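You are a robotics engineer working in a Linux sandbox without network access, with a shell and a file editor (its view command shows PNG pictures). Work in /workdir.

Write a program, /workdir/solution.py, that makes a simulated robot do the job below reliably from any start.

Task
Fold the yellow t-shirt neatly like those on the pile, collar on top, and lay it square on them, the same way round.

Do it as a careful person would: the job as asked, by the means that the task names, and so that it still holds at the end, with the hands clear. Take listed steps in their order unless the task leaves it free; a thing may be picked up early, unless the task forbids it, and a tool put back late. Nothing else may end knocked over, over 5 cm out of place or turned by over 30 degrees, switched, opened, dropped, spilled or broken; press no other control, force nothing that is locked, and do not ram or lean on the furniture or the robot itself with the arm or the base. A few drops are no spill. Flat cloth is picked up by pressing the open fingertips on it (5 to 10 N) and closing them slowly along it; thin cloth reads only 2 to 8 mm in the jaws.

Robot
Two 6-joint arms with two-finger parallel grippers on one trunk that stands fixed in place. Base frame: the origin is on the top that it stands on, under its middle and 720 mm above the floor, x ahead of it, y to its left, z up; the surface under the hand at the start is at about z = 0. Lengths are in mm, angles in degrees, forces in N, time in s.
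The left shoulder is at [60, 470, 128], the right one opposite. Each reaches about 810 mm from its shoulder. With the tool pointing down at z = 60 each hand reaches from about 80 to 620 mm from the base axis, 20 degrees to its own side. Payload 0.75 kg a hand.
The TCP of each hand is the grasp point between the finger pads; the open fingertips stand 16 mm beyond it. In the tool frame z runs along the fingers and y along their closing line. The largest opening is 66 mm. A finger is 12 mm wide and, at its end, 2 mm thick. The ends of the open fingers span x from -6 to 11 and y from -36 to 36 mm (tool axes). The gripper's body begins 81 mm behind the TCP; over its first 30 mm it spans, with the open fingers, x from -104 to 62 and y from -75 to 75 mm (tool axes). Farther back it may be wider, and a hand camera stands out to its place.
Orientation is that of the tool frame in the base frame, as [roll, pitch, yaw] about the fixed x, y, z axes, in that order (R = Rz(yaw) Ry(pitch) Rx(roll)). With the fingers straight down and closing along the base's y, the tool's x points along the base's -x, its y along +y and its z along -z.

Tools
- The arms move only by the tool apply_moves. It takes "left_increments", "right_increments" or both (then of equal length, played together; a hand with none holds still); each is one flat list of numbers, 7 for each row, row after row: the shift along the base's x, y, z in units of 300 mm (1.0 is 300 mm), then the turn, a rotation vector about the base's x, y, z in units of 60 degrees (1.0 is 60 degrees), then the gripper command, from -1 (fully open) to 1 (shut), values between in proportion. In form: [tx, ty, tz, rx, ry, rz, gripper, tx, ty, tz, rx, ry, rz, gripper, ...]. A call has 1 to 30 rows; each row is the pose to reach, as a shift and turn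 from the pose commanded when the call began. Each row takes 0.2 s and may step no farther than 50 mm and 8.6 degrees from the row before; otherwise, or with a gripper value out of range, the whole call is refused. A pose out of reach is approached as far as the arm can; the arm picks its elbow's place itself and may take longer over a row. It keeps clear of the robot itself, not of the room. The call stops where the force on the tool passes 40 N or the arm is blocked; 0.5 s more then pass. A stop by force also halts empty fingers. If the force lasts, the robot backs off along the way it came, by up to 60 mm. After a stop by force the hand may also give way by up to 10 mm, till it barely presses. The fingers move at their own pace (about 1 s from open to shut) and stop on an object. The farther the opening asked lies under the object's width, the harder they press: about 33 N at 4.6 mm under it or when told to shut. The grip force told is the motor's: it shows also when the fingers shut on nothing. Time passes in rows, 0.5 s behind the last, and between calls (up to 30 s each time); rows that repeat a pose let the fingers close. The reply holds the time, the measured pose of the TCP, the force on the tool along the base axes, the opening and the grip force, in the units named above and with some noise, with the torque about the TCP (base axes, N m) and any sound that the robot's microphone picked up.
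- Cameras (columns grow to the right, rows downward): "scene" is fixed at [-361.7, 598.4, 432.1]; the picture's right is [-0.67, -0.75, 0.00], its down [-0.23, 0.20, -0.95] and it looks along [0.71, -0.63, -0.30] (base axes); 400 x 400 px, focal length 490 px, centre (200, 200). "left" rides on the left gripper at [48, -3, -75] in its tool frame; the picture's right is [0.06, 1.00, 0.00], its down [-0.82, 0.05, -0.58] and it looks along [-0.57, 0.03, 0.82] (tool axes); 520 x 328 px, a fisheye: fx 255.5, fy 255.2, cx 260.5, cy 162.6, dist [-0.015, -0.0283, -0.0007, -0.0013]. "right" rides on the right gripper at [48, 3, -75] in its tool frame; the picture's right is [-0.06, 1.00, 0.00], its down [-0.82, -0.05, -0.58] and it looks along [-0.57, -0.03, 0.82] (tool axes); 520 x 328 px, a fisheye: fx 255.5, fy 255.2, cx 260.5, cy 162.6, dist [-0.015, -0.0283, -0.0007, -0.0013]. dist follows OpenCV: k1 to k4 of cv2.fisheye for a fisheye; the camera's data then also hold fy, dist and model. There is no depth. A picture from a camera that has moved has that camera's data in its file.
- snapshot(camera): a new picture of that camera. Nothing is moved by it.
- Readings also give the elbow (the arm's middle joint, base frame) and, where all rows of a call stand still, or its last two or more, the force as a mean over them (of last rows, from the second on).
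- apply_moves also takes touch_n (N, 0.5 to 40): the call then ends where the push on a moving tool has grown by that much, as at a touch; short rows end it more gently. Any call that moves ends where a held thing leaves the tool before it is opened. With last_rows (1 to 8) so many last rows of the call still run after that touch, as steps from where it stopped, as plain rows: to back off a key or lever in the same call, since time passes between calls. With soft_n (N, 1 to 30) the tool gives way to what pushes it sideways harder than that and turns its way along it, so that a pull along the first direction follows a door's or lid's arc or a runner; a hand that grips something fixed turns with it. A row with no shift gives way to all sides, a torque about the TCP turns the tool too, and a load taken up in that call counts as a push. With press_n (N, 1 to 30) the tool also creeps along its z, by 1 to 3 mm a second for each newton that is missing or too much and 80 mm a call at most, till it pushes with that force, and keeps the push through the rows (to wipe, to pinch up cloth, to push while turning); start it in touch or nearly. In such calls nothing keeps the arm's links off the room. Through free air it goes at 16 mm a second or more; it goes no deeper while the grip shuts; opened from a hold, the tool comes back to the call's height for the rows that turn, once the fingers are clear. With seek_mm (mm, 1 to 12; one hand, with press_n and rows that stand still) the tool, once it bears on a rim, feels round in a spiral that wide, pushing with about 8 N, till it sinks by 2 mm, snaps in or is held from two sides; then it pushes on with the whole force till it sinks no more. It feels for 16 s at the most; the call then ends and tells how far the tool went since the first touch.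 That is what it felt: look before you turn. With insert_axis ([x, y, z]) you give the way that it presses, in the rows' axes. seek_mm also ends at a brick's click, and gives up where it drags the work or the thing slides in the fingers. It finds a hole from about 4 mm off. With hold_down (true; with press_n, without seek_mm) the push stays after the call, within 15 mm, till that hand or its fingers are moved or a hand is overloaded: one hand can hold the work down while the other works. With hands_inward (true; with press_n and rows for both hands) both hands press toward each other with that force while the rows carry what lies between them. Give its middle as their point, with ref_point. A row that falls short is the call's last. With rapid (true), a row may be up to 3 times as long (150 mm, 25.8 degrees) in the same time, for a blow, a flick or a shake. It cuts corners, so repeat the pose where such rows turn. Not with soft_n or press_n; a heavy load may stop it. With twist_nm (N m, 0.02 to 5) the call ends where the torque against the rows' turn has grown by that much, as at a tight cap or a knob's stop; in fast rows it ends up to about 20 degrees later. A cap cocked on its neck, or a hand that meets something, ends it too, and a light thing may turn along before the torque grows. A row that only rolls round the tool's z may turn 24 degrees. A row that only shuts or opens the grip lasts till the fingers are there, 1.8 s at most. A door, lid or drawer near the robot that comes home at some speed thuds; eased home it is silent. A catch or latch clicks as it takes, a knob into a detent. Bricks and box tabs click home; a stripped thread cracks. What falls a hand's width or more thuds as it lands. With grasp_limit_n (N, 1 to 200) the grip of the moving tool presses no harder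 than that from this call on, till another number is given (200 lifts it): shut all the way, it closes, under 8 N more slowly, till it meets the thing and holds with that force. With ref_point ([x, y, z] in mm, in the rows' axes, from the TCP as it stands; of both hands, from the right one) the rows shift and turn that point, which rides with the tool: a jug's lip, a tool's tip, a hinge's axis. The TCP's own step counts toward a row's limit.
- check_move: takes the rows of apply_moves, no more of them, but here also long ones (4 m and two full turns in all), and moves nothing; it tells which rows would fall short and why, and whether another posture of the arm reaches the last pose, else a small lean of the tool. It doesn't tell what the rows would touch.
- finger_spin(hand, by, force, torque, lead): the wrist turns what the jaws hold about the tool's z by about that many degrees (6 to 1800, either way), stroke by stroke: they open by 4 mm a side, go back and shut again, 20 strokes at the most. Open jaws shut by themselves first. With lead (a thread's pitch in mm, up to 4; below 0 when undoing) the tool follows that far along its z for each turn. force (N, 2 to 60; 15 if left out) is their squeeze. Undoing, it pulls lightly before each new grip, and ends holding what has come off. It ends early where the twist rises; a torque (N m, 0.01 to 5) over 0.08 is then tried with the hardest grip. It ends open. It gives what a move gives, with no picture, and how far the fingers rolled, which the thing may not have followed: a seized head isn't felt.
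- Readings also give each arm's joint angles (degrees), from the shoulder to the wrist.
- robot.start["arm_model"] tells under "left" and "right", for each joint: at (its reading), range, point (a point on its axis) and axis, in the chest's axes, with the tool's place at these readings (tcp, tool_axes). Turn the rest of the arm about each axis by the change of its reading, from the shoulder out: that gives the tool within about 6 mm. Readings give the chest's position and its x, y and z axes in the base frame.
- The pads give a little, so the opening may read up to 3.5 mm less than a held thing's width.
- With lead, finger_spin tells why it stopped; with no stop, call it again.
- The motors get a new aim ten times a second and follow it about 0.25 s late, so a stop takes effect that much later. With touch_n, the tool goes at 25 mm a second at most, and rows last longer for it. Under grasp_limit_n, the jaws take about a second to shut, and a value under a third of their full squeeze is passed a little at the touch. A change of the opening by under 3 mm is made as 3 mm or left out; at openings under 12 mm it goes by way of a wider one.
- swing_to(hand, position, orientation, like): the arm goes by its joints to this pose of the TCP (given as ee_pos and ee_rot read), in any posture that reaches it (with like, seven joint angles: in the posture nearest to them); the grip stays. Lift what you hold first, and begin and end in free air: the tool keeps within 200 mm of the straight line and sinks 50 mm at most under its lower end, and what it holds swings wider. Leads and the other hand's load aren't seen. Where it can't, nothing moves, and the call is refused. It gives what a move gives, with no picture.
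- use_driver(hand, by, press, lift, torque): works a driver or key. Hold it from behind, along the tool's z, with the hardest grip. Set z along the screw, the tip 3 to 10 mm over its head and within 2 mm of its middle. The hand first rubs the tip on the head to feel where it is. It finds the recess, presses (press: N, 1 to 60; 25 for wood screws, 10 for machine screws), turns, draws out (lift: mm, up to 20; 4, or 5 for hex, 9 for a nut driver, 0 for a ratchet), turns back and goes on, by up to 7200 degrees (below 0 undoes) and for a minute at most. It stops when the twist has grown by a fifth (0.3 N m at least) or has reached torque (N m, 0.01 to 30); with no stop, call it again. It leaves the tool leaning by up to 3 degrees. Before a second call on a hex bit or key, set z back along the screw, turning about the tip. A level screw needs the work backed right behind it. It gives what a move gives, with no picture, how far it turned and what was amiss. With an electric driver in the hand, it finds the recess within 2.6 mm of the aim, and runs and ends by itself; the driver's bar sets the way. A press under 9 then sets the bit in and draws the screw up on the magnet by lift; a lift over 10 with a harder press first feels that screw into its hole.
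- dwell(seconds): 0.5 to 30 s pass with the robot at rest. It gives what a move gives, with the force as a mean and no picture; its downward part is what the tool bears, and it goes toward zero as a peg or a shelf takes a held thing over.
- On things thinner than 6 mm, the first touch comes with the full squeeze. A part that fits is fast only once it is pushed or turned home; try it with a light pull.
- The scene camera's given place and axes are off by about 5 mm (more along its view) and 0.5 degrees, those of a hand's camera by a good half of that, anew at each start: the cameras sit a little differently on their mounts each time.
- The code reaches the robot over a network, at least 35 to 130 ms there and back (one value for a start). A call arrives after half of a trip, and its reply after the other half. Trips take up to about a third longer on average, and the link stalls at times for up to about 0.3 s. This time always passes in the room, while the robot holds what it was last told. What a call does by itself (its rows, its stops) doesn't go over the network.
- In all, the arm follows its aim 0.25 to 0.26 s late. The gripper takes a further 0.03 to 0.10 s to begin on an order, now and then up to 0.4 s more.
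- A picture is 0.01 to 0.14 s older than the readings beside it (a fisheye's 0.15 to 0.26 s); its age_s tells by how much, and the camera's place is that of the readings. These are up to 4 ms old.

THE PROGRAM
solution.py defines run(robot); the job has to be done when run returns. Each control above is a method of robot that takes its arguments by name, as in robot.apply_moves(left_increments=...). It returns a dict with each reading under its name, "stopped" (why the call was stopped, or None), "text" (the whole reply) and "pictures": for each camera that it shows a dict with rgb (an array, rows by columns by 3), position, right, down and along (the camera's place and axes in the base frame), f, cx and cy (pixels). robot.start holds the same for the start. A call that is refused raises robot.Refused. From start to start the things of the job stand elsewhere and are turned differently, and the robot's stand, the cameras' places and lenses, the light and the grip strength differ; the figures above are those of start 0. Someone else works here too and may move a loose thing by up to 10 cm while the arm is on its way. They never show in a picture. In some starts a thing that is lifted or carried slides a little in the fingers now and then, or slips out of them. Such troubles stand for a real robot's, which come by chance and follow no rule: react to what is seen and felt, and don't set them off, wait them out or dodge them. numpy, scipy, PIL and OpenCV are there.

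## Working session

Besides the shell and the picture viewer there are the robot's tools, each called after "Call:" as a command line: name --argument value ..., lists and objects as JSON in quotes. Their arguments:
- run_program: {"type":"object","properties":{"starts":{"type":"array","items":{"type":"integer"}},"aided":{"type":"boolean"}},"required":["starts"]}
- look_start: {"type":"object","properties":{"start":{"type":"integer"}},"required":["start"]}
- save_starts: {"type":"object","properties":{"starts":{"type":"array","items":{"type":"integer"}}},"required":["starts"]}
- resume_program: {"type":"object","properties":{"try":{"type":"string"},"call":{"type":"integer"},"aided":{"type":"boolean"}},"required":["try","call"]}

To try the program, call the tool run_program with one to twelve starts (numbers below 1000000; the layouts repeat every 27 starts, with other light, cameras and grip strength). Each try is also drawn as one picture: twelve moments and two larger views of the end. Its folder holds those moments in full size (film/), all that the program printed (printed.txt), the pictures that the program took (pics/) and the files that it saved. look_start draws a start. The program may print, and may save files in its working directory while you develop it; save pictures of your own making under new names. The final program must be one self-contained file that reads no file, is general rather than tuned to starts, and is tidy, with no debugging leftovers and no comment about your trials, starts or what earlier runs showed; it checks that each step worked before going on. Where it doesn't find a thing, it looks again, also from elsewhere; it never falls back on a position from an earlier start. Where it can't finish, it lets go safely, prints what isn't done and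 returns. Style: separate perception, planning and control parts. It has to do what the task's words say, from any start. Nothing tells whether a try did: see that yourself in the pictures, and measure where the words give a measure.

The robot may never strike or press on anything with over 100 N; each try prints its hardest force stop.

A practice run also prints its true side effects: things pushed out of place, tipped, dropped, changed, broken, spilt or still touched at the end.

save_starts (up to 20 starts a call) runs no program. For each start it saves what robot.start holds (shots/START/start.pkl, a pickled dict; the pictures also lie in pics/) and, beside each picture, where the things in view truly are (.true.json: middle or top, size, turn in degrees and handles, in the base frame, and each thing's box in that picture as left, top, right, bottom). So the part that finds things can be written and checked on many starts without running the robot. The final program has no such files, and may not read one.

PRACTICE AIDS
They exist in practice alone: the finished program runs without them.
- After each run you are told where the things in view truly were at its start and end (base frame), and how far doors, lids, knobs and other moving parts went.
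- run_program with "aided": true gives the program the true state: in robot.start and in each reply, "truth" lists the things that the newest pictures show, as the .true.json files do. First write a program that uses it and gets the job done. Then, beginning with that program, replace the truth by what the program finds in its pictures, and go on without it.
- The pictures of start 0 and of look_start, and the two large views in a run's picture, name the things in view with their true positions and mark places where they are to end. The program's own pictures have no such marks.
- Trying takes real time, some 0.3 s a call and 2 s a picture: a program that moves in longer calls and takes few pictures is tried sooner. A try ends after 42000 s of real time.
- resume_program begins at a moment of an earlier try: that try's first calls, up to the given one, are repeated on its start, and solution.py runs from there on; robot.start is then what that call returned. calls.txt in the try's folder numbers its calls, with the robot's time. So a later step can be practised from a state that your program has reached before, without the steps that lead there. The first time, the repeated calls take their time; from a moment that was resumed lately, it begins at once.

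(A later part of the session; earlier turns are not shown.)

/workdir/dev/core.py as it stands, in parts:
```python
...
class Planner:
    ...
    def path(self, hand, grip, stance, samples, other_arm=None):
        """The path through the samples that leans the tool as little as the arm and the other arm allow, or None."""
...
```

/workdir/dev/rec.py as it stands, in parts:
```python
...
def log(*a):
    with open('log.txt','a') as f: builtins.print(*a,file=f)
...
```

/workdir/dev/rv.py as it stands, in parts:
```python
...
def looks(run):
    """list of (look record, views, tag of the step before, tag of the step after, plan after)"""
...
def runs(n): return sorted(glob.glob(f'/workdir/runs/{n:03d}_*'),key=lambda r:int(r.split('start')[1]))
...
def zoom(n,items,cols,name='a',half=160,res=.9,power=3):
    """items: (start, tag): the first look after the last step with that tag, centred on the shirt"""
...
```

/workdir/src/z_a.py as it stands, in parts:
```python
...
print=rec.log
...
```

```bash
cd /workdir; cat src/b_perception.py; cat dev/rv.py; cat /tmp/m3.py
```

```text
# ---------------------------------------------------------------------------
# Perception: pictures, calibration and the top view
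# ---------------------------------------------------------------------------

CELL = 2.5
FINGERFUL, SWEEP, CORNER_INSET = 480.0, 20.0, 20.0
LEAST_SIDE_ROOM = 600.0
GRID_ORIGIN = np.array([-220.0, -640.0])
GRID = GRID_ORIGIN + CELL * np.moveaxis(np.indices((420, 512)), 0, -1)


def to_cells(xy):
    return (np.asarray(xy) - GRID_ORIGIN) / CELL


def lookup(image, cells):
    cells = np.asarray(cells, float)
    values = ndimage.map_coordinates(image, cells.reshape(-1, 2).T, order=1, mode="nearest")
    return values.reshape(cells.shape[:-1])


def signed_distance(mask):
    """Distance in cells from the mask's border, negative inside."""
    return np.where(mask, 0.5 - ndimage.distance_transform_edt(mask),
                    ndimage.distance_transform_edt(~mask) - 0.5)


def largest_patch(mask):
    labels, count = ndimage.label(ndimage.binary_opening(mask))
    if not count:
        return np.zeros_like(mask)
    return ndimage.binary_fill_holes(labels == np.bincount(labels.ravel())[1:].argmax() + 1)


def border(mask):
    contours, _ = cv2.findContours(mask.astype(np.uint8), cv2.RETR_EXTERNAL, cv2.CHAIN_APPROX_NONE)
    return GRID_ORIGIN + CELL * max(contours, key=len)[:, 0, ::-1]


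def blur(image, sigma):
    return cv2.GaussianBlur(image.astype(np.float32), (0, 0), sigma)


def detail(image, valid, fine, coarse):
    """Band-pass filter that ignores what lies outside `valid`."""
    def smooth(sigma):
        return blur(image * valid, sigma) / (blur(valid, sigma) + 1e-4)
    return (smooth(fine) - smooth(coarse)) * valid


class View:
    """A picture of a hand's camera, sorted by colour, with the camera's pose."""

    # Turn and shift of the camera that the arm's model does not explain.
    SPREAD = np.array([0.3, 0.3, 0.3, 2.5, 2.5, 2.5])

    def __init__(self, arm, picture, joints):
        self.arm, self.picture, self.joints = arm, picture, joints
        read = forward(arm.hand, joints)
        self.mount_place = (np.asarray(picture["position"]) - read.tip) @ read.tool
        self.mount_axes = np.array([picture[k] for k in ("right", "down", "along")]) @ read.tool
        self.play = np.zeros(len(self.SPREAD))
        self.sort_colours(np.asarray(picture["rgb"]))

    def sort_colours(self, rgb):
        logs = np.log(blur(rgb, 0.7) + 6.0)
        chroma = logs[..., [0, 2]] - logs[..., [1]]
        dark = logs.max(-1) < np.log(70.0)
        fingers = dark & (logs.max(-1) > np.log(30.0))
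        if fingers.any():
            chroma -= np.median(chroma[fingers], 0)
        red, blue = chroma[..., 0], chroma[..., 1]
        grey = ndimage.binary_opening((length(chroma) < 0.11) | (dark & (blue > -0.4)), iterations=2)
        self.open = ~ndimage.binary_dilation(grey, iterations=3)
        self.yellow = (blue < -0.45) & (red > -0.05) & (red < -blue)
        self.table = ndimage.binary_erosion((red < -0.09) & (blue > -0.35) & ~dark, iterations=2)
        self.coloured = (red > 0.27) & ~self.yellow & (blue > -0.45)
        self.brightness = np.log(rgb[..., :2].mean(-1) + 6.0)

    def pose(self, change=None):
        """The camera's place and axes, for any changes to the arm's errors and the play."""
        values = np.r_[self.arm.errors, self.play] + (0.0 if change is None else change)
        links = self.arm.links(self.joints, values[..., :15])
        offset = links.tool @ (self.mount_place + values[..., 12:15])[..., None]
        turn = rotation(values[..., 15:18]) @ links.tool @ rotation(values[..., 9:12])
        return links.tip + offset[..., 0] + values[..., 18:], self.mount_axes @ np.swapaxes(turn, -1, -2)

    def doubt(self):
        """How far the play may be from nothing; wider for a view that has proved to be far off."""
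        return self.SPREAD * max(1.0, (length(self.play / self.SPREAD) / 2.5) ** 2)

    def rays(self, points):
        place, axes = self.pose()
        return (points - place) @ axes.T

    def ground(self, rays):
        """Where rays meet the table, and how that depends on the pose's parameters."""
        step = 0.01
        place, axes = self.pose(np.vstack([np.zeros(21), step * np.eye(21)]))
        way = rays @ axes
        spots = place[:, None, :2] - way[..., :2] * place[:, None, 2:] / way[..., 2:]
        return spots[0], np.moveaxis(spots[1:] - spots[0], 0, -1) / step

    def sample(self, points, *images):
        """The images' values where a grid of points shows; zero outside the picture."""
        lens, rays = self.picture, self.rays(points)
        radius = length(rays[..., :2]) + 1e-9
        angle = np.arctan2(radius, rays[..., 2])
        bent = angle * np.polyval(np.r_[np.asarray(lens["dist"])[::-1], 1.0], angle ** 2)
        scale = np.where(angle < 1.1, bent, 100.0) / radius
        columns = (lens["cx"] + lens["f"] * scale * rays[..., 0]).astype(np.float32)
        rows = (lens["cy"] + lens["fy"] * scale * rays[..., 1]).astype(np.float32)
        return [cv2.remap(image.astype(np.float32), columns, rows, cv2.INTER_LINEAR) for image in images]

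    def weight(self, points):
        """How well the points are seen: most from near by and from straight above."""
        way = self.pose()[0] - points
        return (way[..., 2] / length(way)) ** 4 * (400.0 / length(way)) ** 2

    def texture(self):
        """The table's mottling seen from above, and where it is seen."""
        image, table = self.sample(at_height(GRID, 0.0), blur(self.brightness, 0.7), self.table)
        valid = (table > 0.99).astype(np.float32)
        grain = detail(image, valid, 1.0, 5.0)
        if valid.any():
            grain /= 1.5 * np.median(np.abs(grain[valid > 0])) + 1e-9
        energy = blur(np.minimum(grain ** 2, 100.0), 3.5)
        return (grain / np.sqrt(1.0 + energy ** 2 / 4)).astype(np.float32), valid


def match_textures(first, second, search, half=18, spacing=26):
    """Table points of the first texture, and where the second one shows them."""
    size = 2 * half + 1
    usable = (cv2.blur(first[1], (size, size)) > 0.9) & (cv2.blur(second[1], (size, size)) > 0.6)
    padded = np.pad(second[0], search + half)
    pairs = []
    for row, column in np.argwhere(usable[half:-half:spacing, half:-half:spacing]) * spacing + half:
        patch = first[0][row - half:row + half + 1, column - half:column + half + 1]
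        window = padded[row:row + size + 2 * search, column:column + size + 2 * search]
        scores = cv2.matchTemplate(window, patch, cv2.TM_CCOEFF_NORMED)
        _, best, _, (j, i) = cv2.minMaxLoc(scores)
        if best > 0.5 and 0 < min(i, j) and max(i, j) < 2 * search:
            before, after = scores[[i - 1, i], [j, j - 1]], scores[[i + 1, i], [j, j + 1]]
            peak = [i, j] + 0.5 * (before - after) / (before + after - 2 * best - 1e-6)
            pairs.append([[row, column], peak + [row - search, column - search]])
    pairs = np.array(pairs, np.float32).reshape(-1, 2, 2)
    if len(pairs) < 5:
        return None
    _, agree = cv2.estimateAffine2D(pairs[:, 0].copy(), pairs[:, 1].copy(), ransacReprojThreshold=2.5)
    if agree is None or agree.sum() < 5:
        return None
    return at_height(GRID_ORIGIN + CELL * pairs[agree[:, 0] > 0].transpose(1, 0, 2), 0.0)


def robust_rows(misfit, slope, scale):
    """Weighted rows of a least-squares problem in which points that fit badly count little."""
    weight = 0.5 / np.sqrt(1.0 + (length(misfit) / scale) ** 2)
    return (misfit * weight[:, None]).ravel(), (slope * weight[:, None, None]).reshape(misfit.size, -1)


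def calibrate(arms, views):
    """Find the arms' errors from how the table's mottling lines up between the views."""
    owners = [(arms[hand], "errors") for hand in HANDS] + [(view, "play") for view in views]
    ends = np.cumsum([len(owner.SPREAD) for owner, _ in owners])
    slots = np.split(np.arange(ends[-1]), ends[:-1])
    columns = [np.r_[slots[HANDS.index(view.arm.hand)], slot] for view, slot in zip(views, slots[2:])]
    for search in (36, 12, 4):
        textures = [view.texture() for view in views]
        ties = []
        for i, j in itertools.combinations(range(len(views)), 2):
            points = match_textures(textures[i], textures[j], search)
            if points is not None:
                ties.append((i, views[i].rays(points[0]), j, views[j].rays(points[1])))
        for scale in (30.0, 8.0, 2.0):
            values = np.concatenate([getattr(*owner) for owner in owners])
            doubt = np.concatenate([Arm.SPREAD] * 2 + [view.doubt() for view in views])
            normal, gradient = np.diag(doubt ** -2.0), values / doubt ** 2
            for i, rays_i, j, rays_j in ties:
                (spots_i, slope_i), (spots_j, slope_j) = views[i].ground(rays_i), views[j].ground(rays_j)
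                slope = np.zeros(spots_i.shape + values.shape)
                slope[..., columns[i]] += slope_i
                slope[..., columns[j]] -= slope_j
                misfit, slope = robust_rows(spots_i - spots_j, slope, scale)
                normal += slope.T @ slope
                gradient += slope.T @ misfit
            values -= np.linalg.solve(normal, gradient)
            for owner, slot in zip(owners, slots):
                setattr(*owner, values[slot])
    if len(ties) < len(views):
        raise Setback("the cameras' views of the table do not line up")


def table_texture(views):
    """The table's mottling from all views, as a reference for later ones."""
    grains, valids = zip(*(view.texture() for view in views))
    weights = np.array([valid * view.weight(at_height(GRID, 0.0)) for valid, view in zip(valids, views)])
    grain = (weights * grains).sum(0) / (weights.sum(0) + 1e-6)
    return grain.astype(np.float32), (weights.sum(0) > 0.02).astype(np.float32)


def register(view, reference):
    """Refine a view's pose against the table's mottling."""
    points = match_textures(view.texture(), reference, 12, spacing=13)
    if points is None:
        return
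    rays = view.rays(points[0])
    for scale in (8.0, 2.0, 2.0):
        spots, slope = view.ground(rays)
        misfit, slope = robust_rows(spots - points[1, :, :2], slope[..., 15:], scale)
        view.play = view.play - np.linalg.solve(slope.T @ slope + np.diag(view.doubt() ** -2.0),
                                                slope.T @ misfit + view.play / view.doubt() ** 2)


def vote(views, colour, points):
    """The share of the views that show a colour at a grid of points, and their total weight."""
    votes, total = 0.0, 0.0
    for view in views:
        shown, visible = view.sample(points, getattr(view, colour), view.open)
        weight = view.weight(points) * (visible > 0.99)
        votes, total = votes + weight * shown, total + weight
    return votes / (total + 1e-9), total


class Outline:
    """The yellow shirt seen from above, taken to lie at a given height."""

    def __init__(self, views, height):
        self.views, self.height = views, height
        share, weight = vote(views, "yellow", at_height(GRID, height))
        seen = weight > 0.04
        nearest_seen = ndimage.distance_transform_edt(~seen, return_distances=False, return_indices=True)
        self.mask = largest_patch(blur((share > 0.65)[tuple(nearest_seen)], 1.0) > 0.5)
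        if (self.mask & seen).sum() * CELL ** 2 < 5000:
            raise Setback("the yellow shirt is not in view")
        self.field = CELL * signed_distance(self.mask)
        self.points = resample(border(self.mask), 4.0)
        self.centre = GRID[self.mask].mean(0)
        self.area = self.mask.sum() * CELL ** 2
        self.poorly_seen = (lookup(weight, to_cells(self.points)) < 0.4).mean()

    def distance(self, xy):
        return lookup(self.field, to_cells(xy))

    def corners(self, reach=45.0):
        """The outline's corners, sharpest first, as (point, inward heading, opening angle)."""
        steps = int(reach / 4.0)
        before = np.roll(self.points, steps, 0) - self.points
        after = np.roll(self.points, -steps, 0) - self.points
        angle = np.abs(wrap(heading(before) - heading(after)))
        inward = heading(before / length(before)[:, None] + after / length(after)[:, None])
        angle[self.distance(self.points + 8.0 * unit(inward)) > 0] = 180.0
        sharpest = angle <= ndimage.minimum_filter1d(angle, steps + 1, mode="wrap")
        found = sorted(np.flatnonzero(sharpest & (angle < 140)), key=lambda i: angle[i])
        return [Corner(self.points[i], inward[i], angle[i]) for i in found]

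    def long_box(self, near_heading):
        """The rectangle round the outline that runs along its long axis."""
        axis = heading(np.linalg.eigh(np.cov(GRID[self.mask].T))[1][:, 1])
        return Box.along(self.points, near_heading + wrap(2 * (axis - near_heading)) / 2)

    def spot(self, point, inward):
        return pinch_spot(lambda xy: self.distance(xy) < 0, point, inward)

    def grip(self, corner):
        """A pinch that closes across the tip of a corner."""
        return Grip(self.spot(corner.point, corner.inward), corner.inward, corner.inward + 90.0)

    def edge_grip(self, corner, closing, over, thickness=0.0):
        """A pinch near a corner that sweeps the cloth's edge along `closing` against the inner finger."""
        return Grip(self.spot(corner.point, corner.inward), corner.inward, closing, SWEEP, over, thickness)

    def end_grip(self, box, side, depth, thickness):
        """A pinch that sweeps up the edge at the head end of a box, near its corner on one side."""
        across = side * (box.width / 2 - CORNER_INSET)
        line = box.place(np.c_[np.full(300, across), np.arange(300.0)])
        edge, inward = line[self.distance(line) < 0.0].reshape(-1, 2)[-1], box.heading + 180.0
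        return Grip(edge + depth * unit(inward), inward - 60.0 * side, inward, SWEEP, inward, thickness, 0.0)

    def outermost(self, toward, among=slice(None)):
        """The corner that stands out farthest along a heading, among some of the outline's points."""
        points = self.points[among]
        return Corner(points[np.argmax(points @ unit(toward))], toward + 180.0)

    def shift_in(self, view, fingers, grip):
        """How far from its place in this outline a view from just above shows the spot to pinch."""
        def is_cloth(xy):
            return view.sample(at_height(xy, self.height), view.yellow & ~fingers)[0] > 0.5

        shift = pinch_spot(is_cloth, grip.point, grip.inward) - self.spot(grip.point, grip.inward)
        if length(shift) > 25.0:
            raise Setback("the shirt is no longer where it was seen")
        return shift


Corner = namedtuple("Corner", "point inward angle", defaults=(90.0,))

# A pinch at `point`: the fingers close along `closing` while the hand moves that way by `sweep`.
# `over` is the heading along which the cloth is then turned over, if it is.
# The camera is to face `inward`, or with a `facing` of -1 the other way.
Grip = namedtuple("Grip", "point inward closing sweep over thickness facing", defaults=(0.0, 0.0, 0.0, 1.0))


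def pinch_spot(is_cloth, point, inward, radius=60.0, step=1.25):
    """The middle of the fingerful of cloth near `point` that stands out farthest against `inward`."""
    steps = np.arange(-radius, radius + step, step)
    patch = np.stack(np.meshgrid(steps, steps, indexing="ij"), -1)
    cloth = patch[ndimage.binary_opening(is_cloth(point + patch), iterations=2)]
    count = int(FINGERFUL / step ** 2)
    if len(cloth) < 2 * count:
        raise Setback("the shirt is not where it was expected")
    depth = cloth @ unit(inward) + (cloth @ unit(inward + 90.0)) ** 2 / 150.0
    return point + cloth[np.argsort(depth)[:count]].mean(0)


class Box(namedtuple("Box", "centre heading width length")):
    """A rectangle on the table; its length runs along `heading`."""

    @classmethod
    def around(cls, points, near_heading):
        angle = cv2.minAreaRect(points.astype(np.float32))[2]
        return cls.along(points, near_heading + (angle - near_heading + 45.0) % 90.0 - 45.0)

    @classmethod
    def along(cls, points, angle):
        axes = unit(np.array([angle - 90.0, angle]))
        low, high = (points @ axes.T).min(0), (points @ axes.T).max(0)
        return cls((low + high) / 2 @ axes, angle, *(high - low))

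    def place(self, local):
        return self.centre + np.asarray(local) @ unit(np.array([self.heading - 90.0, self.heading]))

    def local(self, xy):
        return (xy - self.centre) @ unit(np.array([self.heading - 90.0, self.heading])).T

    def distance(self, xy):
        beyond = np.abs(self.local(xy)) - [self.width / 2, self.length / 2]
        return length(np.maximum(beyond, 0.0)) + np.minimum(beyond.max(-1), 0.0)


def neckline_strength(views, colour, top, toward, height):
    """How clearly the dark seam of a front neckline shows below the collar's top at `top`."""
    frame = Box(top, toward, 0.0, 0.0)
    patch = at_height(frame.place(np.moveaxis(np.mgrid[-90:91:2.0, -120:21:2.0], 0, -1)), height)
    grain, total = 0.0, 1e-6
    for view in views:
        image, valid = view.sample(patch, view.brightness, getattr(view, colour) & view.open)
        valid = ndimage.binary_erosion(valid > 0.99, iterations=2)
        weight = valid * view.weight(patch) ** 2
        grain, total = grain + weight * detail(image, valid, 1.0, 4.0), total + weight
    across = np.arange(-44.0, 45.0, 2.0)
    curve = np.stack([across + 90.0, 58.0 + 42.0 * np.abs(across / 58.0) ** 2.6], -1)
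    shifts = np.moveaxis(np.mgrid[-10:11:2.0, -12:13:2.0], 0, -1).reshape(-1, 1, 2)
    darkness = -lookup(grain / total, (curve + shifts) / 2.0)
    return np.percentile(darkness, 35, axis=1).max()


def collar_box(views, colour, points, height):
    """The rectangle round a folded shirt, headed to the end where its neckline shows."""
    boxes = [Box.around(points, angle) for angle in (0.0, 90.0, 180.0, -90.0)]
    strengths = [neckline_strength(views, colour, box.place([0.0, box.length / 2]), box.heading, height)
                 for box in boxes]
    return boxes[int(np.argmax(strengths))], max(strengths)


def pile_border(views, top):
    share, weight = vote(views, "coloured", at_height(GRID, top - 10.0))
    patch = largest_patch((share > 0.6) & (weight > 0.05))
    if patch.sum() * CELL ** 2 < 15000:
        raise Setback("the pile is not in view")
    return resample(border(patch), 4.0)


def find_pile(views):
    """The top shirt of the pile as a Box headed to its collar, and the pile's height."""
    share, weight = vote(views, "coloured", at_height(GRID, 30.0))
    patch = largest_patch((share > 0.5) & (weight > 0.05))
    if patch.sum() * CELL ** 2 < 15000:
        raise Setback("the pile is not in view")
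    around = ndimage.find_objects(ndimage.binary_dilation(patch, iterations=20).astype(int))[0]

    def disagreement(height):
        share, weight = vote(views, "coloured", at_height(GRID[around], height))
        return (share * (1 - share) * (weight > 0.05)).sum()

    height = min(np.arange(10.0, 100.0, 3.0), key=disagreement)
    return collar_box(views, "coloured", pile_border(views, height + 10.0), height + 10.0)[0], height + 10.0


def find_walls(views):
    """The table's far and side edges, as outward normals and their distances from the origin."""
    count = sum(view.sample(at_height(GRID, 0.0), view.table)[0] > 0.9 for view in views)
    hull = cv2.convexHull(border(largest_patch(count >= 2)).astype(np.float32))[:, 0]
    normals = unit(np.arange(-90.0, 91.0, 2.0))
    return normals, np.maximum((hull @ normals.T).max(0), LEAST_SIDE_ROOM * np.abs(normals[:, 1]))

"""viewer for recorded runs"""
import sys,glob; sys.path.insert(0,'/workdir/dev')
from core import *
import rec
from cam import tile,save
from t1 import jr
def looks(run):
    """list of (look record, views, tag of the step before, tag of the step after, plan after)"""
    L=rec.load(run); out=[]; snaps=[]; read=None; tag='start'
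    for e in L:
        if e['kind']=='call':
            if e['name']=='snapshot':
                c=e['args']['camera']
                if c!='scene': snaps.append((c,e['reply']['pictures'][c],read))
            else: read=e['reply']
        elif e['kind']=='look':
            out.append(dict(e,snaps=snaps[-e['nviews']:],before=tag,plans=[]))
        elif e['kind']=='plan':
            tag=e['tag']
            if out: out[-1]['plans'].append(e)
    return out
def views(k):
    if 'V' not in k:
        arms={h:Arm(h) for h in HANDS}
        for h in HANDS: arms[h].errors=k['errors'][h]
        k['V']=[View(arms[c],p,jr(c,r)) for c,p,r in k['snaps']]
        for v,p in zip(k['V'],k['play']): v.play=p
    return k['V']
class Top:
    def __init__(s,V,h=3,x=(80,680),y=(-250,430),res=2.,power=2):
        s.x,s.y,s.res=x,y,res
        X,Y=np.meshgrid(np.arange(x[1],x[0],-res),np.arange(y[1],y[0],-res),indexing='ij'); P=at_height(np.stack([X,Y],-1),h); acc=0;tot=0
        for v in V:
            rgb,o=v.sample(P,v.picture['rgb'],v.open); w=(v.weight(P)**power*(o>.99))[...,None]; acc=acc+rgb*w; tot=tot+w
        s.im=np.ascontiguousarray((acc/(tot+1e-30)).astype(np.uint8))
    def px(s,p): return (int(round((s.y[1]-p[1])/s.res)),int(round((s.x[1]-p[0])/s.res)))
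    def truth(s,T):
        for p,t in zip(T['own_corners']+[T['neck']],'0123n'):
            cv2.circle(s.im,s.px(p),2,(255,0,255)); cv2.putText(s.im,t,s.px(np.array(p[:2])-[0,6]),0,.4,(0,0,255))
    def text(s,t): cv2.putText(s.im,t,(3,12),0,.4,(255,255,255))
    def plan(s,e):
        for h,(tips,tools) in e['paths'].items():
            a=tips[0,:2]; y=tools[0][:2,1]; cv2.line(s.im,s.px(a-23*y),s.px(a+23*y),(255,0,0) if h=='left' else (0,0,255),1)
    def poly(s,P,col=(255,255,255),closed=True): cv2.polylines(s.im,[np.array([s.px(p) for p in P])],closed,col)
def scenes(run,lo=0,hi=999):
    return [(e['n'],e['tag'],e['reply']['pictures']['scene']['rgb']) for e in rec.load(run) if e['kind']=='call' and e['name']=='snapshot' and e['args']['camera']=='scene' and lo<=e['n']<=hi]
def runs(n): return sorted(glob.glob(f'/workdir/runs/{n:03d}_*'),key=lambda r:int(r.split('start')[1]))
def sheet(n,sel,cols,name='a',starts=None,**kw):
    ims=[]
    for r in runs(n):
        if starts and int(r.split('start')[1]) not in starts: continue
        for i,k in enumerate(looks(r)):
            if sel(i,k):
                t=Top(views(k),k['height'],**kw)
                if k['truth']: t.truth(k['truth'])
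                t.text(f"{r.split('start')[1]}#{i} {k['before']}")
                for e in k['plans']: t.plan(e)
                ims.append(t.im)
    save(tile(ims,cols),name); return len(ims)
def hovers(run):
    """(plan, hand, view, truth, look) of the close looks"""
    L=rec.load(run); out=[]; plan=None; left=[]; K=iter(looks(run))
    for e in L:
        if e['kind']=='look': k=next(K)
        elif e['kind']=='plan': plan=e; left=list(e['paths'])
        elif e['kind']=='call':
            if e['name']!='snapshot':
                read=e['reply']
                if any(v[-1]>.99 for n,v in e['args'].items() if 'increments' in n): left=[]
            elif e['args']['camera'] in left:
                h=e['args']['camera']; a=Arm(h); a.errors=k['errors'][h]; left.remove(h)
                out.append((plan,h,View(a,e['reply']['pictures'][h],jr(h,read)),k['truth'],k))
    return out
def story(n,starts,first,cols,name='a',**kw):
    """one row a try: the looks from the step `first` on, leaving out those after which nothing moved"""
    ims=[]
    for r in runs(n):
        s=int(r.split('start')[1])
        if s not in starts: continue
        K=looks(r); i0=[i for i,k in enumerate(K) if k['before']==first][-1]; row=[]
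        for i in range(i0,len(K)):
            k=K[i]
            if i+1<len(K) and k['truth'] and np.abs(np.subtract(k['truth']['own_corners'],K[i+1]['truth']['own_corners'])).max()<3: continue
            t=Top(views(k),k['height'],**kw)
            if k['truth']: t.truth(k['truth'])
            t.text(f"{s}#{i} {k['before']}")
            for e in k['plans']: t.plan(e)
            row.append(t.im)
        ims+=(row+[row[0]*0]*cols)[:cols]
    save(tile(ims,cols),name)
def zoom(n,items,cols,name='a',half=160,res=.9,power=3):
    """items: (start, tag): the first look after the last step with that tag, centred on the shirt"""
    ims=[]
    for s,tag in items:
        K=[k for k in looks(f'/workdir/runs/{n:03d}_start{s}') if k['before']==tag]
        if not K: continue
        k=K[-1]; c=k['points'].mean(0)
        t=Top(views(k),k['height'],x=(c[0]-half,c[0]+half),y=(c[1]-half,c[1]+half),res=res,power=power)
        t.im=t.im[:int(2*half/res),:int(2*half/res)].copy()
        if k['truth']: t.truth(k['truth'])
        t.text(f'{s} {tag}'); ims.append(t.im)
    save(tile(ims,cols),name)
import sys; sys.path.insert(0,'/workdir/dev')
from rv import *
ims=[]
for run in sys.argv[1:]:
    r=f'/workdir/runs/{run}'; K=looks(r); L=rec.load(r)
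    for k in K:
        if k['before'] not in('fold_half','lay_on_pile'): continue
        c=k['points'].mean(0); t=Top(views(k),k['height'],x=(c[0]-160,c[0]+160),y=(c[1]-160,c[1]+160),res=.8,power=3); t.im=t.im[:400,:400].copy(); t.truth(k['truth']); t.text(run)
        for e in k['plans']: t.plan(e)
        ims.append(t.im)
    k=[k for k in K if k['plans'] and k['plans'][-1]['tag']=='fold_half'][-1]; B=Box.along(k['points'],k['shape'][0][1]); p=k['plans'][-1]
    print(run,'half length',round(B.length/2),'tips',[B.local(p['paths'][h][0][[0,p['rests'][1],p['rests'][-2]],:2]).round().ravel() for h in HANDS]); last=None
    for e in L:
        if e['kind']=='call' and e['n']>=k['n']-1 and e['tag'] in('','fold_half','fold_side'):
            for T in e['reply'].get('truth') or []:
                if T['name'][0]=='y':
                    P=np.array(T['own_corners']+[T['neck']]); Q=np.c_[B.local(P[:,:2]),P[:,2]].round()
                    if last is None or np.abs(Q-last).max()>4: print('  ',e['n'],*[n+str(q).replace('.','') for n,q in zip('hhssn',Q)]); last=Q
save(tile(ims,4),'a')
```

View /workdir/start0/pics/000_scene.png

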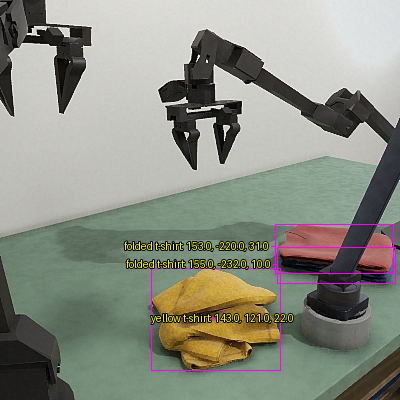

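```bash
cd /workdir; python3 /tmp/m3.py 021_start10 022_start22 | head -70; ls runs | tail -20; cat shots/0/pics/000_scene.true.json | head -c 2500
```

```text
021_start10 half length 216 tips [array([ 67., 173.,  67., 183.,  65., -51.]), array([-57., 171., -67., 179., -68., -51.])]
   10 h[   3 -195   10] h[ -26 -199   16] s[ 33 141  31] s[-61 142  21] n[-10 220   2]
   16 h[   3 -195   10] h[ -26 -199   16] s[ 33 141  31] s[-63 145  15] n[ -8 219   4]
   17 h[   5 -191   10] h[ -21 -195   17] s[ 34 147  30] s[-65 152  13] n[ -3 200  15]
   25 h[ 17 -74  11] h[-10 -80  16] s[ 16 146 150] s[-64 173 165] n[-13 197 216]
   29 h[ 19 -86   7] h[ -3 -91  17] s[-29  28   8] s[-54  -8  17] n[ -9 -37  28]
   33 h[ 18 -96   7] h[  -5 -100   17] s[-22  23   8] s[-50 -11  20] n[ -6 -75  22]
022_start22 half length 216 tips [array([ 51., 182.,  51., 192.,  63., -49.]), array([-53., 181., -63., 188., -51., -54.])]
   10 h[   2 -188    8] h[ -30 -197   18] s[ 49 128  25] s[-46 147  13] n[ -9 209   2]
   17 h[  -2 -177    8] h[ -34 -188   18] s[ 49 137  24] s[-45 153   9] n[ -5 212  10]
   25 h[ -1 -64   8] h[-32 -76  18] s[ 22 144 153] s[-65 192 149] n[-31 198 203]
   29 h[  5 -79   8] h[-23 -97  18] s[-6 61 33] s[-57 -23  25] n[-10 -51  26]
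   33 h[  8 -75   8] h[-13 -99  18] s[-7 68 33] s[-57 -16  32] n[ -5 -47  29]
019_start21
019_start22
019_start3
019_start4
019_start5
019_start6
020_start0
020_start1
020_start10
020_start15
020_start17
020_start2
020_start21
020_start22
020_start3
020_start4
020_start5
020_start6
021_start10
022_start22
{"time_s": 0.0, "things": [{"name": "yellow t-shirt", "centre": [143.0, 121.0, 22.0], "corners": [[244.0, 167.0, 11.0], [72.0, 229.0, 5.0], [36.0, 89.0, 15.0], [160.0, 27.0, 17.0]], "top_z": 65.0, "own_corners": [[96.0, 91.0, 3.0], [146.0, 127.0, 2.0], [184.0, 64.0, 1.0], [84.0, 229.0, 1.0]], "lies_open": 0.22, "neck": [184.0, 162.0, 2.0], "box": [151, 268, 280, 370]}, {"name": "folded t-shirt", "centre": [153.0, -220.0, 31.0], "size": [189.0, 229.0, 21.0], "yaw": -62.0, "tilt": 0, "foot_top_z": [21.0, 42.0], "box": [275, 224, 393, 273]}, {"name": "folded t-shirt", "centre": [155.0, -232.0, 10.0], "size": [189.0, 229.0, 21.0], "yaw": -65.0, "tilt": 0, "foot_top_z": [-2.0, 22.0], "box": [277, 247, 395, 283]}]}
```

View /workdir/pics/a.png

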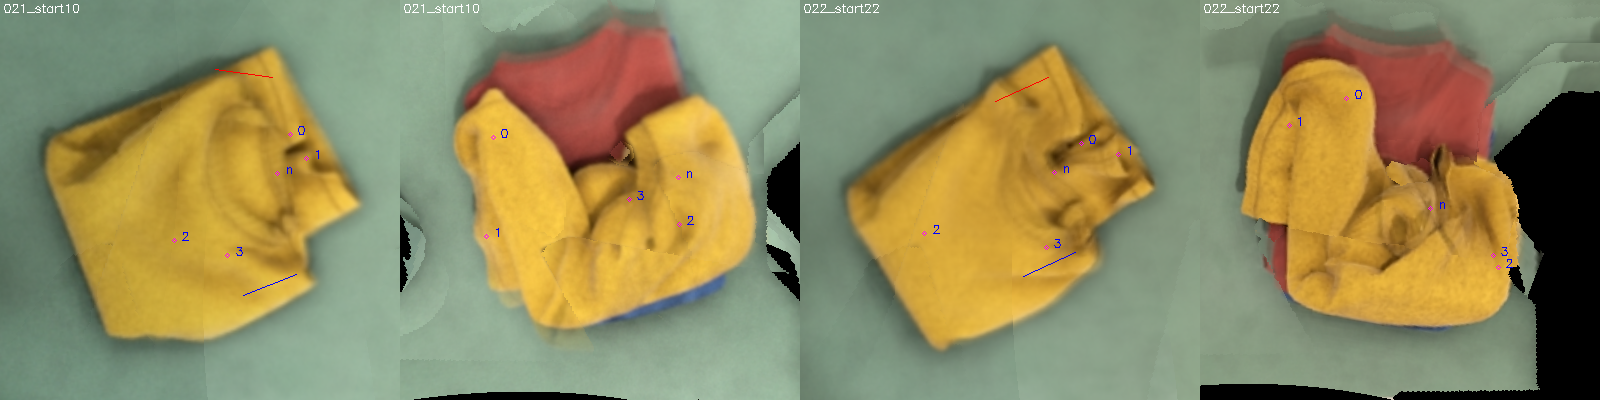

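```bash
cd /workdir/dev; cat > /tmp/z1.py <<'E'
import sys; sys.path.insert(0,'/workdir/dev')
from rv import *
for r in runs(20):
    print(r[-8:],[k['before'] for k in looks(r)][-6:], [l.strip() for l in open(r+'/log.txt') if 'VARIANT' in l][-2:])
S=[0,3,6,10,17,22]
zoom(20,[(s,t) for t in ('fold_side','fold_half','lay_on_pile') for s in S],6,half=170,res=1.1)
E
python3 /tmp/z1.py
```

```text
0_start0 ['lay_by_ends', 'lay_by_hem', 'fold_side', 'fold_side', 'fold_half', 'lay_on_pile'] ["VARIANT half ('hem', 0.0)", 'VARIANT drag 50.0']
0_start1 ['fold_half', 'fold_half', 'fold_half', 'fold_half', 'fold_half', 'fold_half'] ["VARIANT half ('collar', 0.0)", 'VARIANT drag 75.0']
0_start2 ['lay_by_ends', 'lay_by_hem', 'fold_side', 'fold_side', 'fold_half', 'lay_on_pile'] ["VARIANT half ('hem', 0.0)", 'VARIANT drag 75.0']
0_start3 ['fold_half', 'fold_half', 'fold_half', 'fold_half', 'fold_half', 'fold_half'] ["VARIANT half ('collar', 30.0)", 'VARIANT drag 50.0']
0_start4 ['lay_by_hem', 'fold_side', 'fold_side', 'fold_side', 'fold_half', 'lay_on_pile'] ["VARIANT half ('hem', 0.0)", 'VARIANT drag 50.0']
0_start5 ['start', 'drag', 'drag', 'drag', 'drag'] []
0_start6 ['lay_by_ends', 'lay_by_hem', 'fold_side', 'fold_side', 'fold_half', 'lay_on_pile'] ["VARIANT half ('collar', 0.0)", 'VARIANT drag 75.0']
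_start10 ['lay_by_ends', 'lay_by_hem', 'fold_side', 'fold_side', 'fold_half', 'lay_on_pile'] ["VARIANT half ('hem', 0.0)", 'VARIANT drag 50.0']
_start15 ['lay_by_hem', 'fold_side', 'fold_side', 'fold_half', 'fold_half', 'lay_on_pile'] ["VARIANT half ('collar', 0.0)", 'VARIANT drag 50.0']
_start17 ['lay_by_ends', 'lay_by_hem', 'fold_side', 'fold_side', 'fold_half', 'lay_on_pile'] ["VARIANT half ('collar', 30.0)", 'VARIANT drag 50.0']
_start21 ['lay_by_ends', 'lay_by_hem', 'fold_side', 'fold_side', 'fold_half', 'lay_on_pile'] ["VARIANT half ('collar', 30.0)", 'VARIANT drag 75.0']
_start22 ['fold_half', 'lay_on_pile', 'lay_on_pile', 'lay_on_pile', 'lay_on_pile', 'lay_on_pile'] ["VARIANT half ('collar', 0.0)", 'VARIANT drag 75.0']
```

View /workdir/pics/a.png

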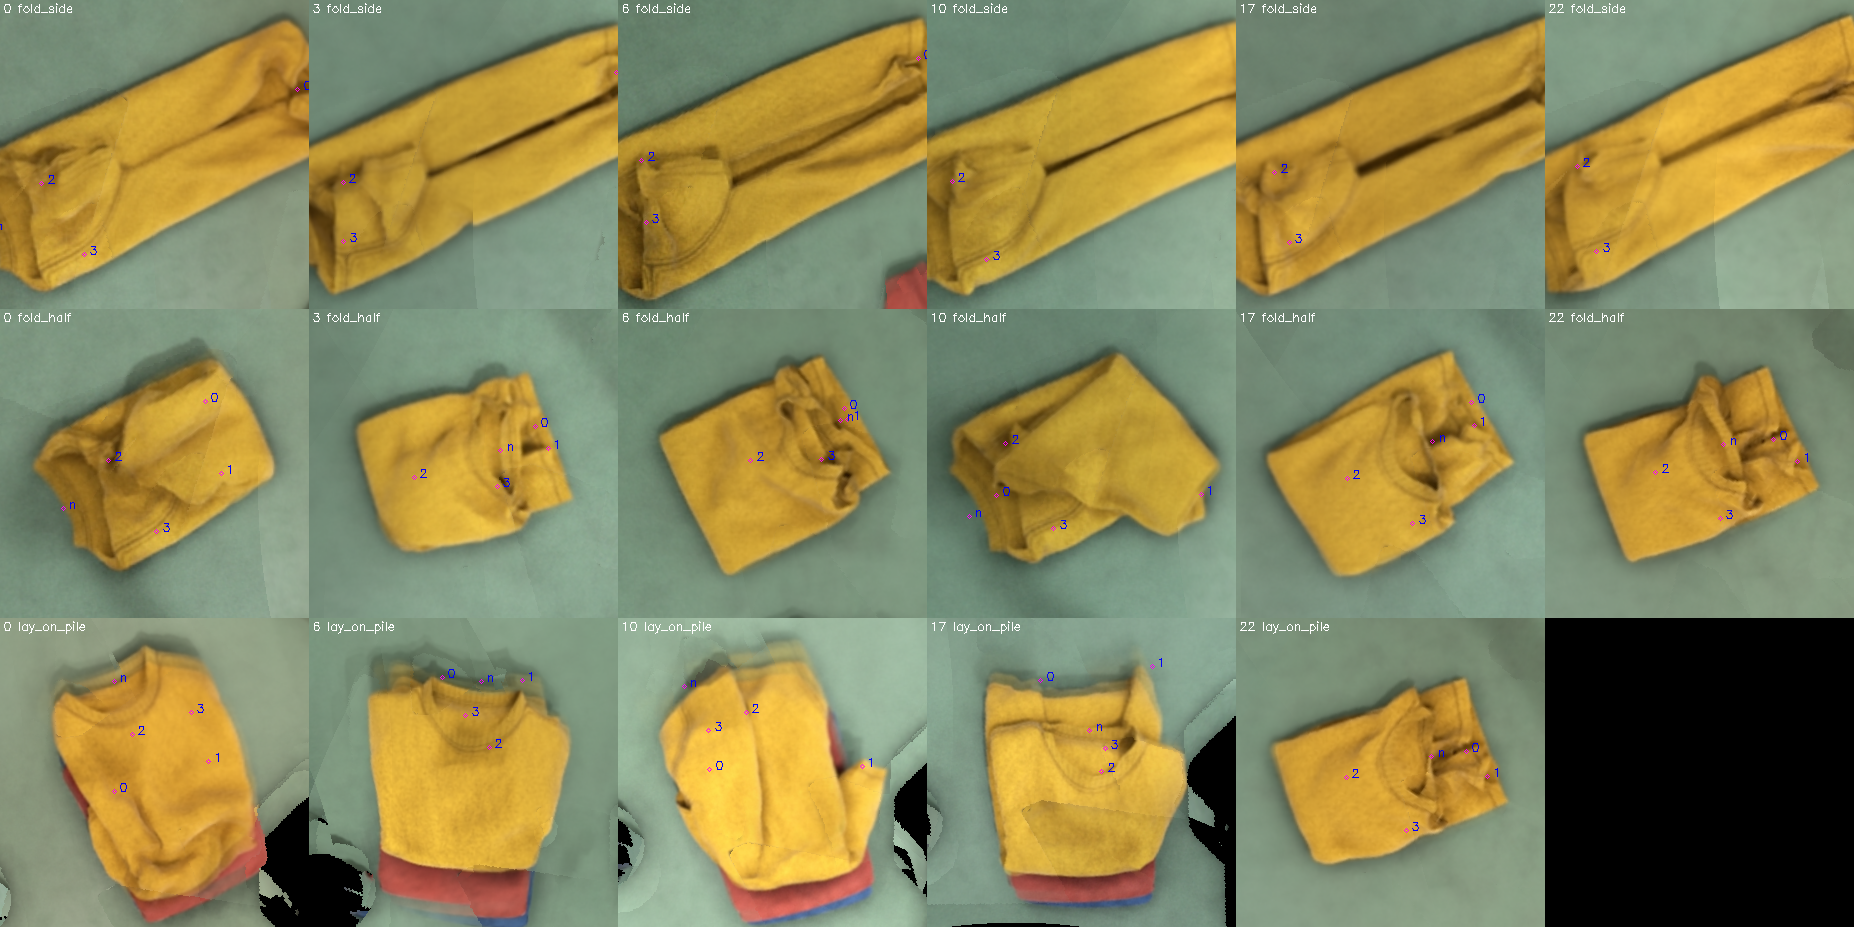

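```bash
cd /workdir; python3 /tmp/m3.py 020_start6 020_start17 020_start3 | cut -c1-150 | head -40; grep -n "STEP\|real" runs/020_start6/log.txt | cut -c1-100; awk 'NR>205' runs/020_start6/calls.txt | cut -c1-60 | head -70 | column -c 200
```

```text
020_start6 half length 218 tips [array([  64.,  182.,   71.,  -30.,   78., -242.]), array([ -64.,  172.,  -63.,  -35.,  -56., -240.])]
   214 h[  35 -196   17] h[   4 -202   15] s[ 55 127  30] s[ -9 150  15] n[  4 208   2]
   219 h[  34 -195   17] h[   4 -201   15] s[ 57 125  34] s[ -5 154  12] n[ 11 210   2]
   220 h[  29 -185   17] h[  -0 -192   14] s[ 56 132  32] s[ -5 163  12] n[ 16 200   8]
   228 h[  31 -188   17] h[   0 -195   15] s[19 22  9] s[-27 -29  40] n[ -5 -49  56]
   232 h[  22 -260   16] h[   7 -259   14] s[  12 -144   15] s[ -18 -214   13] n[  10 -251   24]
   236 h[  20 -257   13] h[   7 -255   14] s[   9 -139   16] s[ -21 -211   18] n[  11 -248   22]
020_start17 half length 221 tips [array([  64.,  183.,   56.,  -16.,   49., -215.]), array([ -58.,  175.,  -72.,  -11.,  -78., -197.])]
   203 h[  -1 -206   12] h[ -22 -194   20] s[ 38 122  23] s[-39 143  16] n[ 11 211   2]
   208 h[  -1 -206   12] h[ -22 -194   20] s[ 39 122  23] s[-38 146  14] n[ 16 211   4]
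   209 h[  -2 -200   12] h[ -22 -188   20] s[ 41 124  24] s[-37 151  15] n[ 25 191  17]
   217 h[  -1 -205   11] h[ -20 -194   20] s[10 33 22] s[-67   5  40] n[ 3 -6 84]
   221 h[  16 -269   11] h[ -10 -262   22] s[  -3 -114   10] s[ -76 -156   16] n[  -3 -202   23]
   225 h[  17 -286    9] h[  -8 -277   22] s[   3 -127   13] s[ -72 -168   20] n[  -0 -223   27]
   229 h[  17 -286    9] h[  -8 -277   22] s[   4 -126   13] s[ -72 -168   21] n[  -2 -229   28]
020_start3 half length 212 tips [array([  62.,  176.,   64.,  -21.,   67., -218.]), array([ -62.,  168.,  -67.,  -23.,  -64., -212.])]
   204 h[  17 -190   11] h[  -9 -199   12] s[ 28 135  12] s[-32 160  16] n[ -6 208   5]
   210 h[  15 -182   11] h[  -9 -190   11] s[ 29 143  12] s[-31 169  15] n[  4 207   6]
   218 h[  14 -189   11] h[ -11 -197   11] s[30 16 25] s[-42 -23  53] n[-3  3 76]
   222 h[  10 -252   11] h[ -17 -257    4] s[  11 -113   15] s[ -35 -193   20] n[   4 -197   30]
   226 h[  15 -269   11] h[ -13 -273    4] s[  17 -125   18] s[ -29 -205   23] n[   7 -219   27]
   230 h[  15 -270   11] h[ -13 -273    4] s[  17 -125   18] s[ -29 -205   23] n[   6 -224   33]
2:STEP drag call 54 real 222
4:  [57] t=71.4 real 24 l [ 90.  264.7  16.7] F[1.  1.7 9.6] w45.9 
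5:  [58] t=76.9 real 240 l [ 87.2 262.7  16.6] F[-1.7  0.2  9. ] w3.6 
6:  [60] t=81.6 real 154 l [254.6  -7.4 523.9] F[-1.5  3.8 -6.6] w3.5 
7:  [62] t=86.0 real 127 l [562.2 342.6  18.2] F[-6.2  1.3  3.8] w3.5 
8:  [64] t=87.6 real 44 l [563.7 344.4  65.5] F[ 0.9 -0.7 -2.7] w46.0 
9:STEP lay_by_ends call 87 real 912
12:  [91] t=119.9 real 20 l [560.8 337.8  17. ] F[-0.8  0.6  7. ] w45.6 r [335.8  -8.9  16. ] F[-0.5
13:  [92] t=125.5 real 177 l [563.6 334.8  16.4] F[ 4.6 -1.   5.9] w2.9 r [336.2  -7.8  16. ] F[0.  
14:  [94] t=128.8 real 94 l [212.  323.1 353.1] F[ 1.4 -1.6  2.1] w2.7 r [215.1 -87.1 345.9] F[3.5 8
15:  [96] t=132.8 real 128 l [588.8 324.7  16.6] F[-8.6  0.9  3.6] w2.7 r [585.2 -97.3  18.5] F[-8.8
16:  [98] t=134.6 real 61 l [590.6 326.   63.1] F[ 0.4 -1.6 -1. ] w46.3 r [ 586.  -101.6   56.7] F[-
17:STEP lay_by_hem call 121 real 1487
21:  [125] t=166.4 real 15 l [269.6 238.5  17.7] F[-1.5  1.2 14.9] w45.5 r [275.5 -26.5  17.5] F[1. 
22:  [126] t=168.0 real 47 l [284.5 224.4  18. ] F[-1.6  1.4 16.1] w3.5 r [286.1 -13.3  17.1] F[-2.5
23:  [130] t=168.9 real 21 l [284.6 224.3  18. ] F[-1.6  1.7 15.7] w3.5 r [286.2 -13.2  17.1] F[-2.3
24:  [134] t=173.9 real 131 l [384.6 369.9 437.8] F[-5.7 -0.2 -6.2] w3.0 r [134.5 246.8 415.1] F[  0
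25:  [138] t=178.8 real 178 l [581.3 -22.8  26.8] F[-6.7  4.7  8.6] w3.1 r [ 349.4 -136.1   19. ] F[
26:  [142] t=181.1 real 80 l [579.7 -19.3  57.7] F[ 5.9 -6.2 -1.4] w46.0 r [ 348.  -142.9   74.5] F[
27:STEP fold_side call 154 real 2058
32:  [158] t=197.9 real 23 l [493.4 271.   19.3] F[-1.1 -1.3 14.3] w46.3 r [596.2 -35.5  16.6] F[5.9
33:  [159] t=199.6 real 65 l [482.7 265.3  19.8] F[ 4.5 -1.2 12.4] w3.6 r [580.  -32.7  16.8] F[8.8 
34:  [163] t=200.4 real 33 l [482.6 265.3  19.8] F[ 5.6 -1.8 12.5] w3.6 r [579.9 -32.7  16.8] F[8.2 
35:  [167] t=203.7 real 95 l [316.8 195.1  28.6] F[ 0.5 -1.   2.1] w3.6 r [480.1 -88.4  20.4] F[4.3 
36:  [171] t=209.8 real 148 l [312.9 197.2  83.6] F[ 0.1 -1.  -2.2] w46.4 r [477.9 -88.7  86. ] F[-6
37:STEP fold_side call 184 real 2517
41:  [189] t=233.0 real 18 l [133.2  68.4  16.8] F[ 0.9  1.8 13. ] w46.0 r [ 339.4 -151.3   17.2] F[
42:  [190] t=234.7 real 51 l [147.4  70.9  17.2] F[-0.4 -2.4 10.6] w2.9 r [ 356.  -142.8   17.4] F[-
43:  [194] t=235.5 real 19 l [147.5  70.9  17.2] F[-0.3 -4.7 11.9] w2.9 r [ 356.1 -142.8   17.4] F[-
44:  [198] t=238.4 real 83 l [363.9 183.9  29.2] F[-0.7 -0.8  2.1] w2.9 r [ 428.6 -111.7   24.5] F[-
45:  [202] t=240.3 real 62 l [362.5 186.   82.2] F[ 1.2 -0.7 -2.3] w45.2 r [ 429.  -111.4   73.7] F[
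46:STEP fold_half call 215 real 2847
51:  [219] t=261.4 real 28 l [354.4 268.   19.9] F[-0.9  0.7 14.1] w45.6 r [213.6 218.6  27. ] F[-0.
52:  [220] t=263.0 real 64 l [363.6 252.8  19.6] F[-3.9  3.4 14.7] w5.1 r [220.5 210.6  27.1] F[2.6 
53:  [224] t=263.9 real 29 l [363.6 252.7  19.6] F[-3.6  3.5 15.5] w5.1 r [220.5 210.6  27.1] F[1.4 
54:  [228] t=266.6 real 215 l [441.   75.4  96.1] F[-3.1  2.7  0.8] w1.2 r [316.9  11.6  86.6] F[ 3.
55:  [232] t=269.0 real 228 l [ 536.8 -111.3   33.7] F[-6.5  7.2  7.8] w1.3 r [ 409.2 -170.6   36.9]
56:  [236] t=270.9 real 68 l [ 533.8 -112.    67. ] F[ 5.4 -6.  -2.4] w46.3 r [ 406.1 -175.8   86.1]
57:STEP lay_on_pile call 248 real 3624
62:  [252] t=290.1 real 37 l [442.1  14.3  22.6] F[ 2.7 -2.3 13.6] w45.6 r [316.4 -11.9  28.3] F[-0.
63:  [253] t=291.3 real 43 l [445.8  -8.2  43.3] F[-3.8  6.  11. ] w5.5 r [318.9 -20.4  27.7] F[1.4 
64:  [257] t=292.1 real 27 l [440.4  -6.5  39.3] F[-10.7  13.7   6.1] w5.3 r [318.9 -20.6  27.8] F[0
65:  [261] t=295.5 real 122 l [ 296.3 -103.8  273.4] F[-2.7  7.6 -4.1] w4.5 r [ 296.8 -215.5  282.9]
66:  [265] t=297.0 real 60 l [ 208.3 -108.5  174. ] F[-0.9  4.1 -0.9] w4.3 r [ 205.8 -218.4  183.7] 
67:  [269] t=299.3 real 97 l [  47.3 -112.5   63.3] F[ 2.9 -7.7  6.4] w4.2 r [  33.4 -215.4   74.6] 
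68:  [273] t=301.0 real 63 l [  31.6 -108.2  122.9] F[-0.7  7.5 -1.2] w45.8 r [  35.3 -218.1  131.2]bash: column: command not found
```

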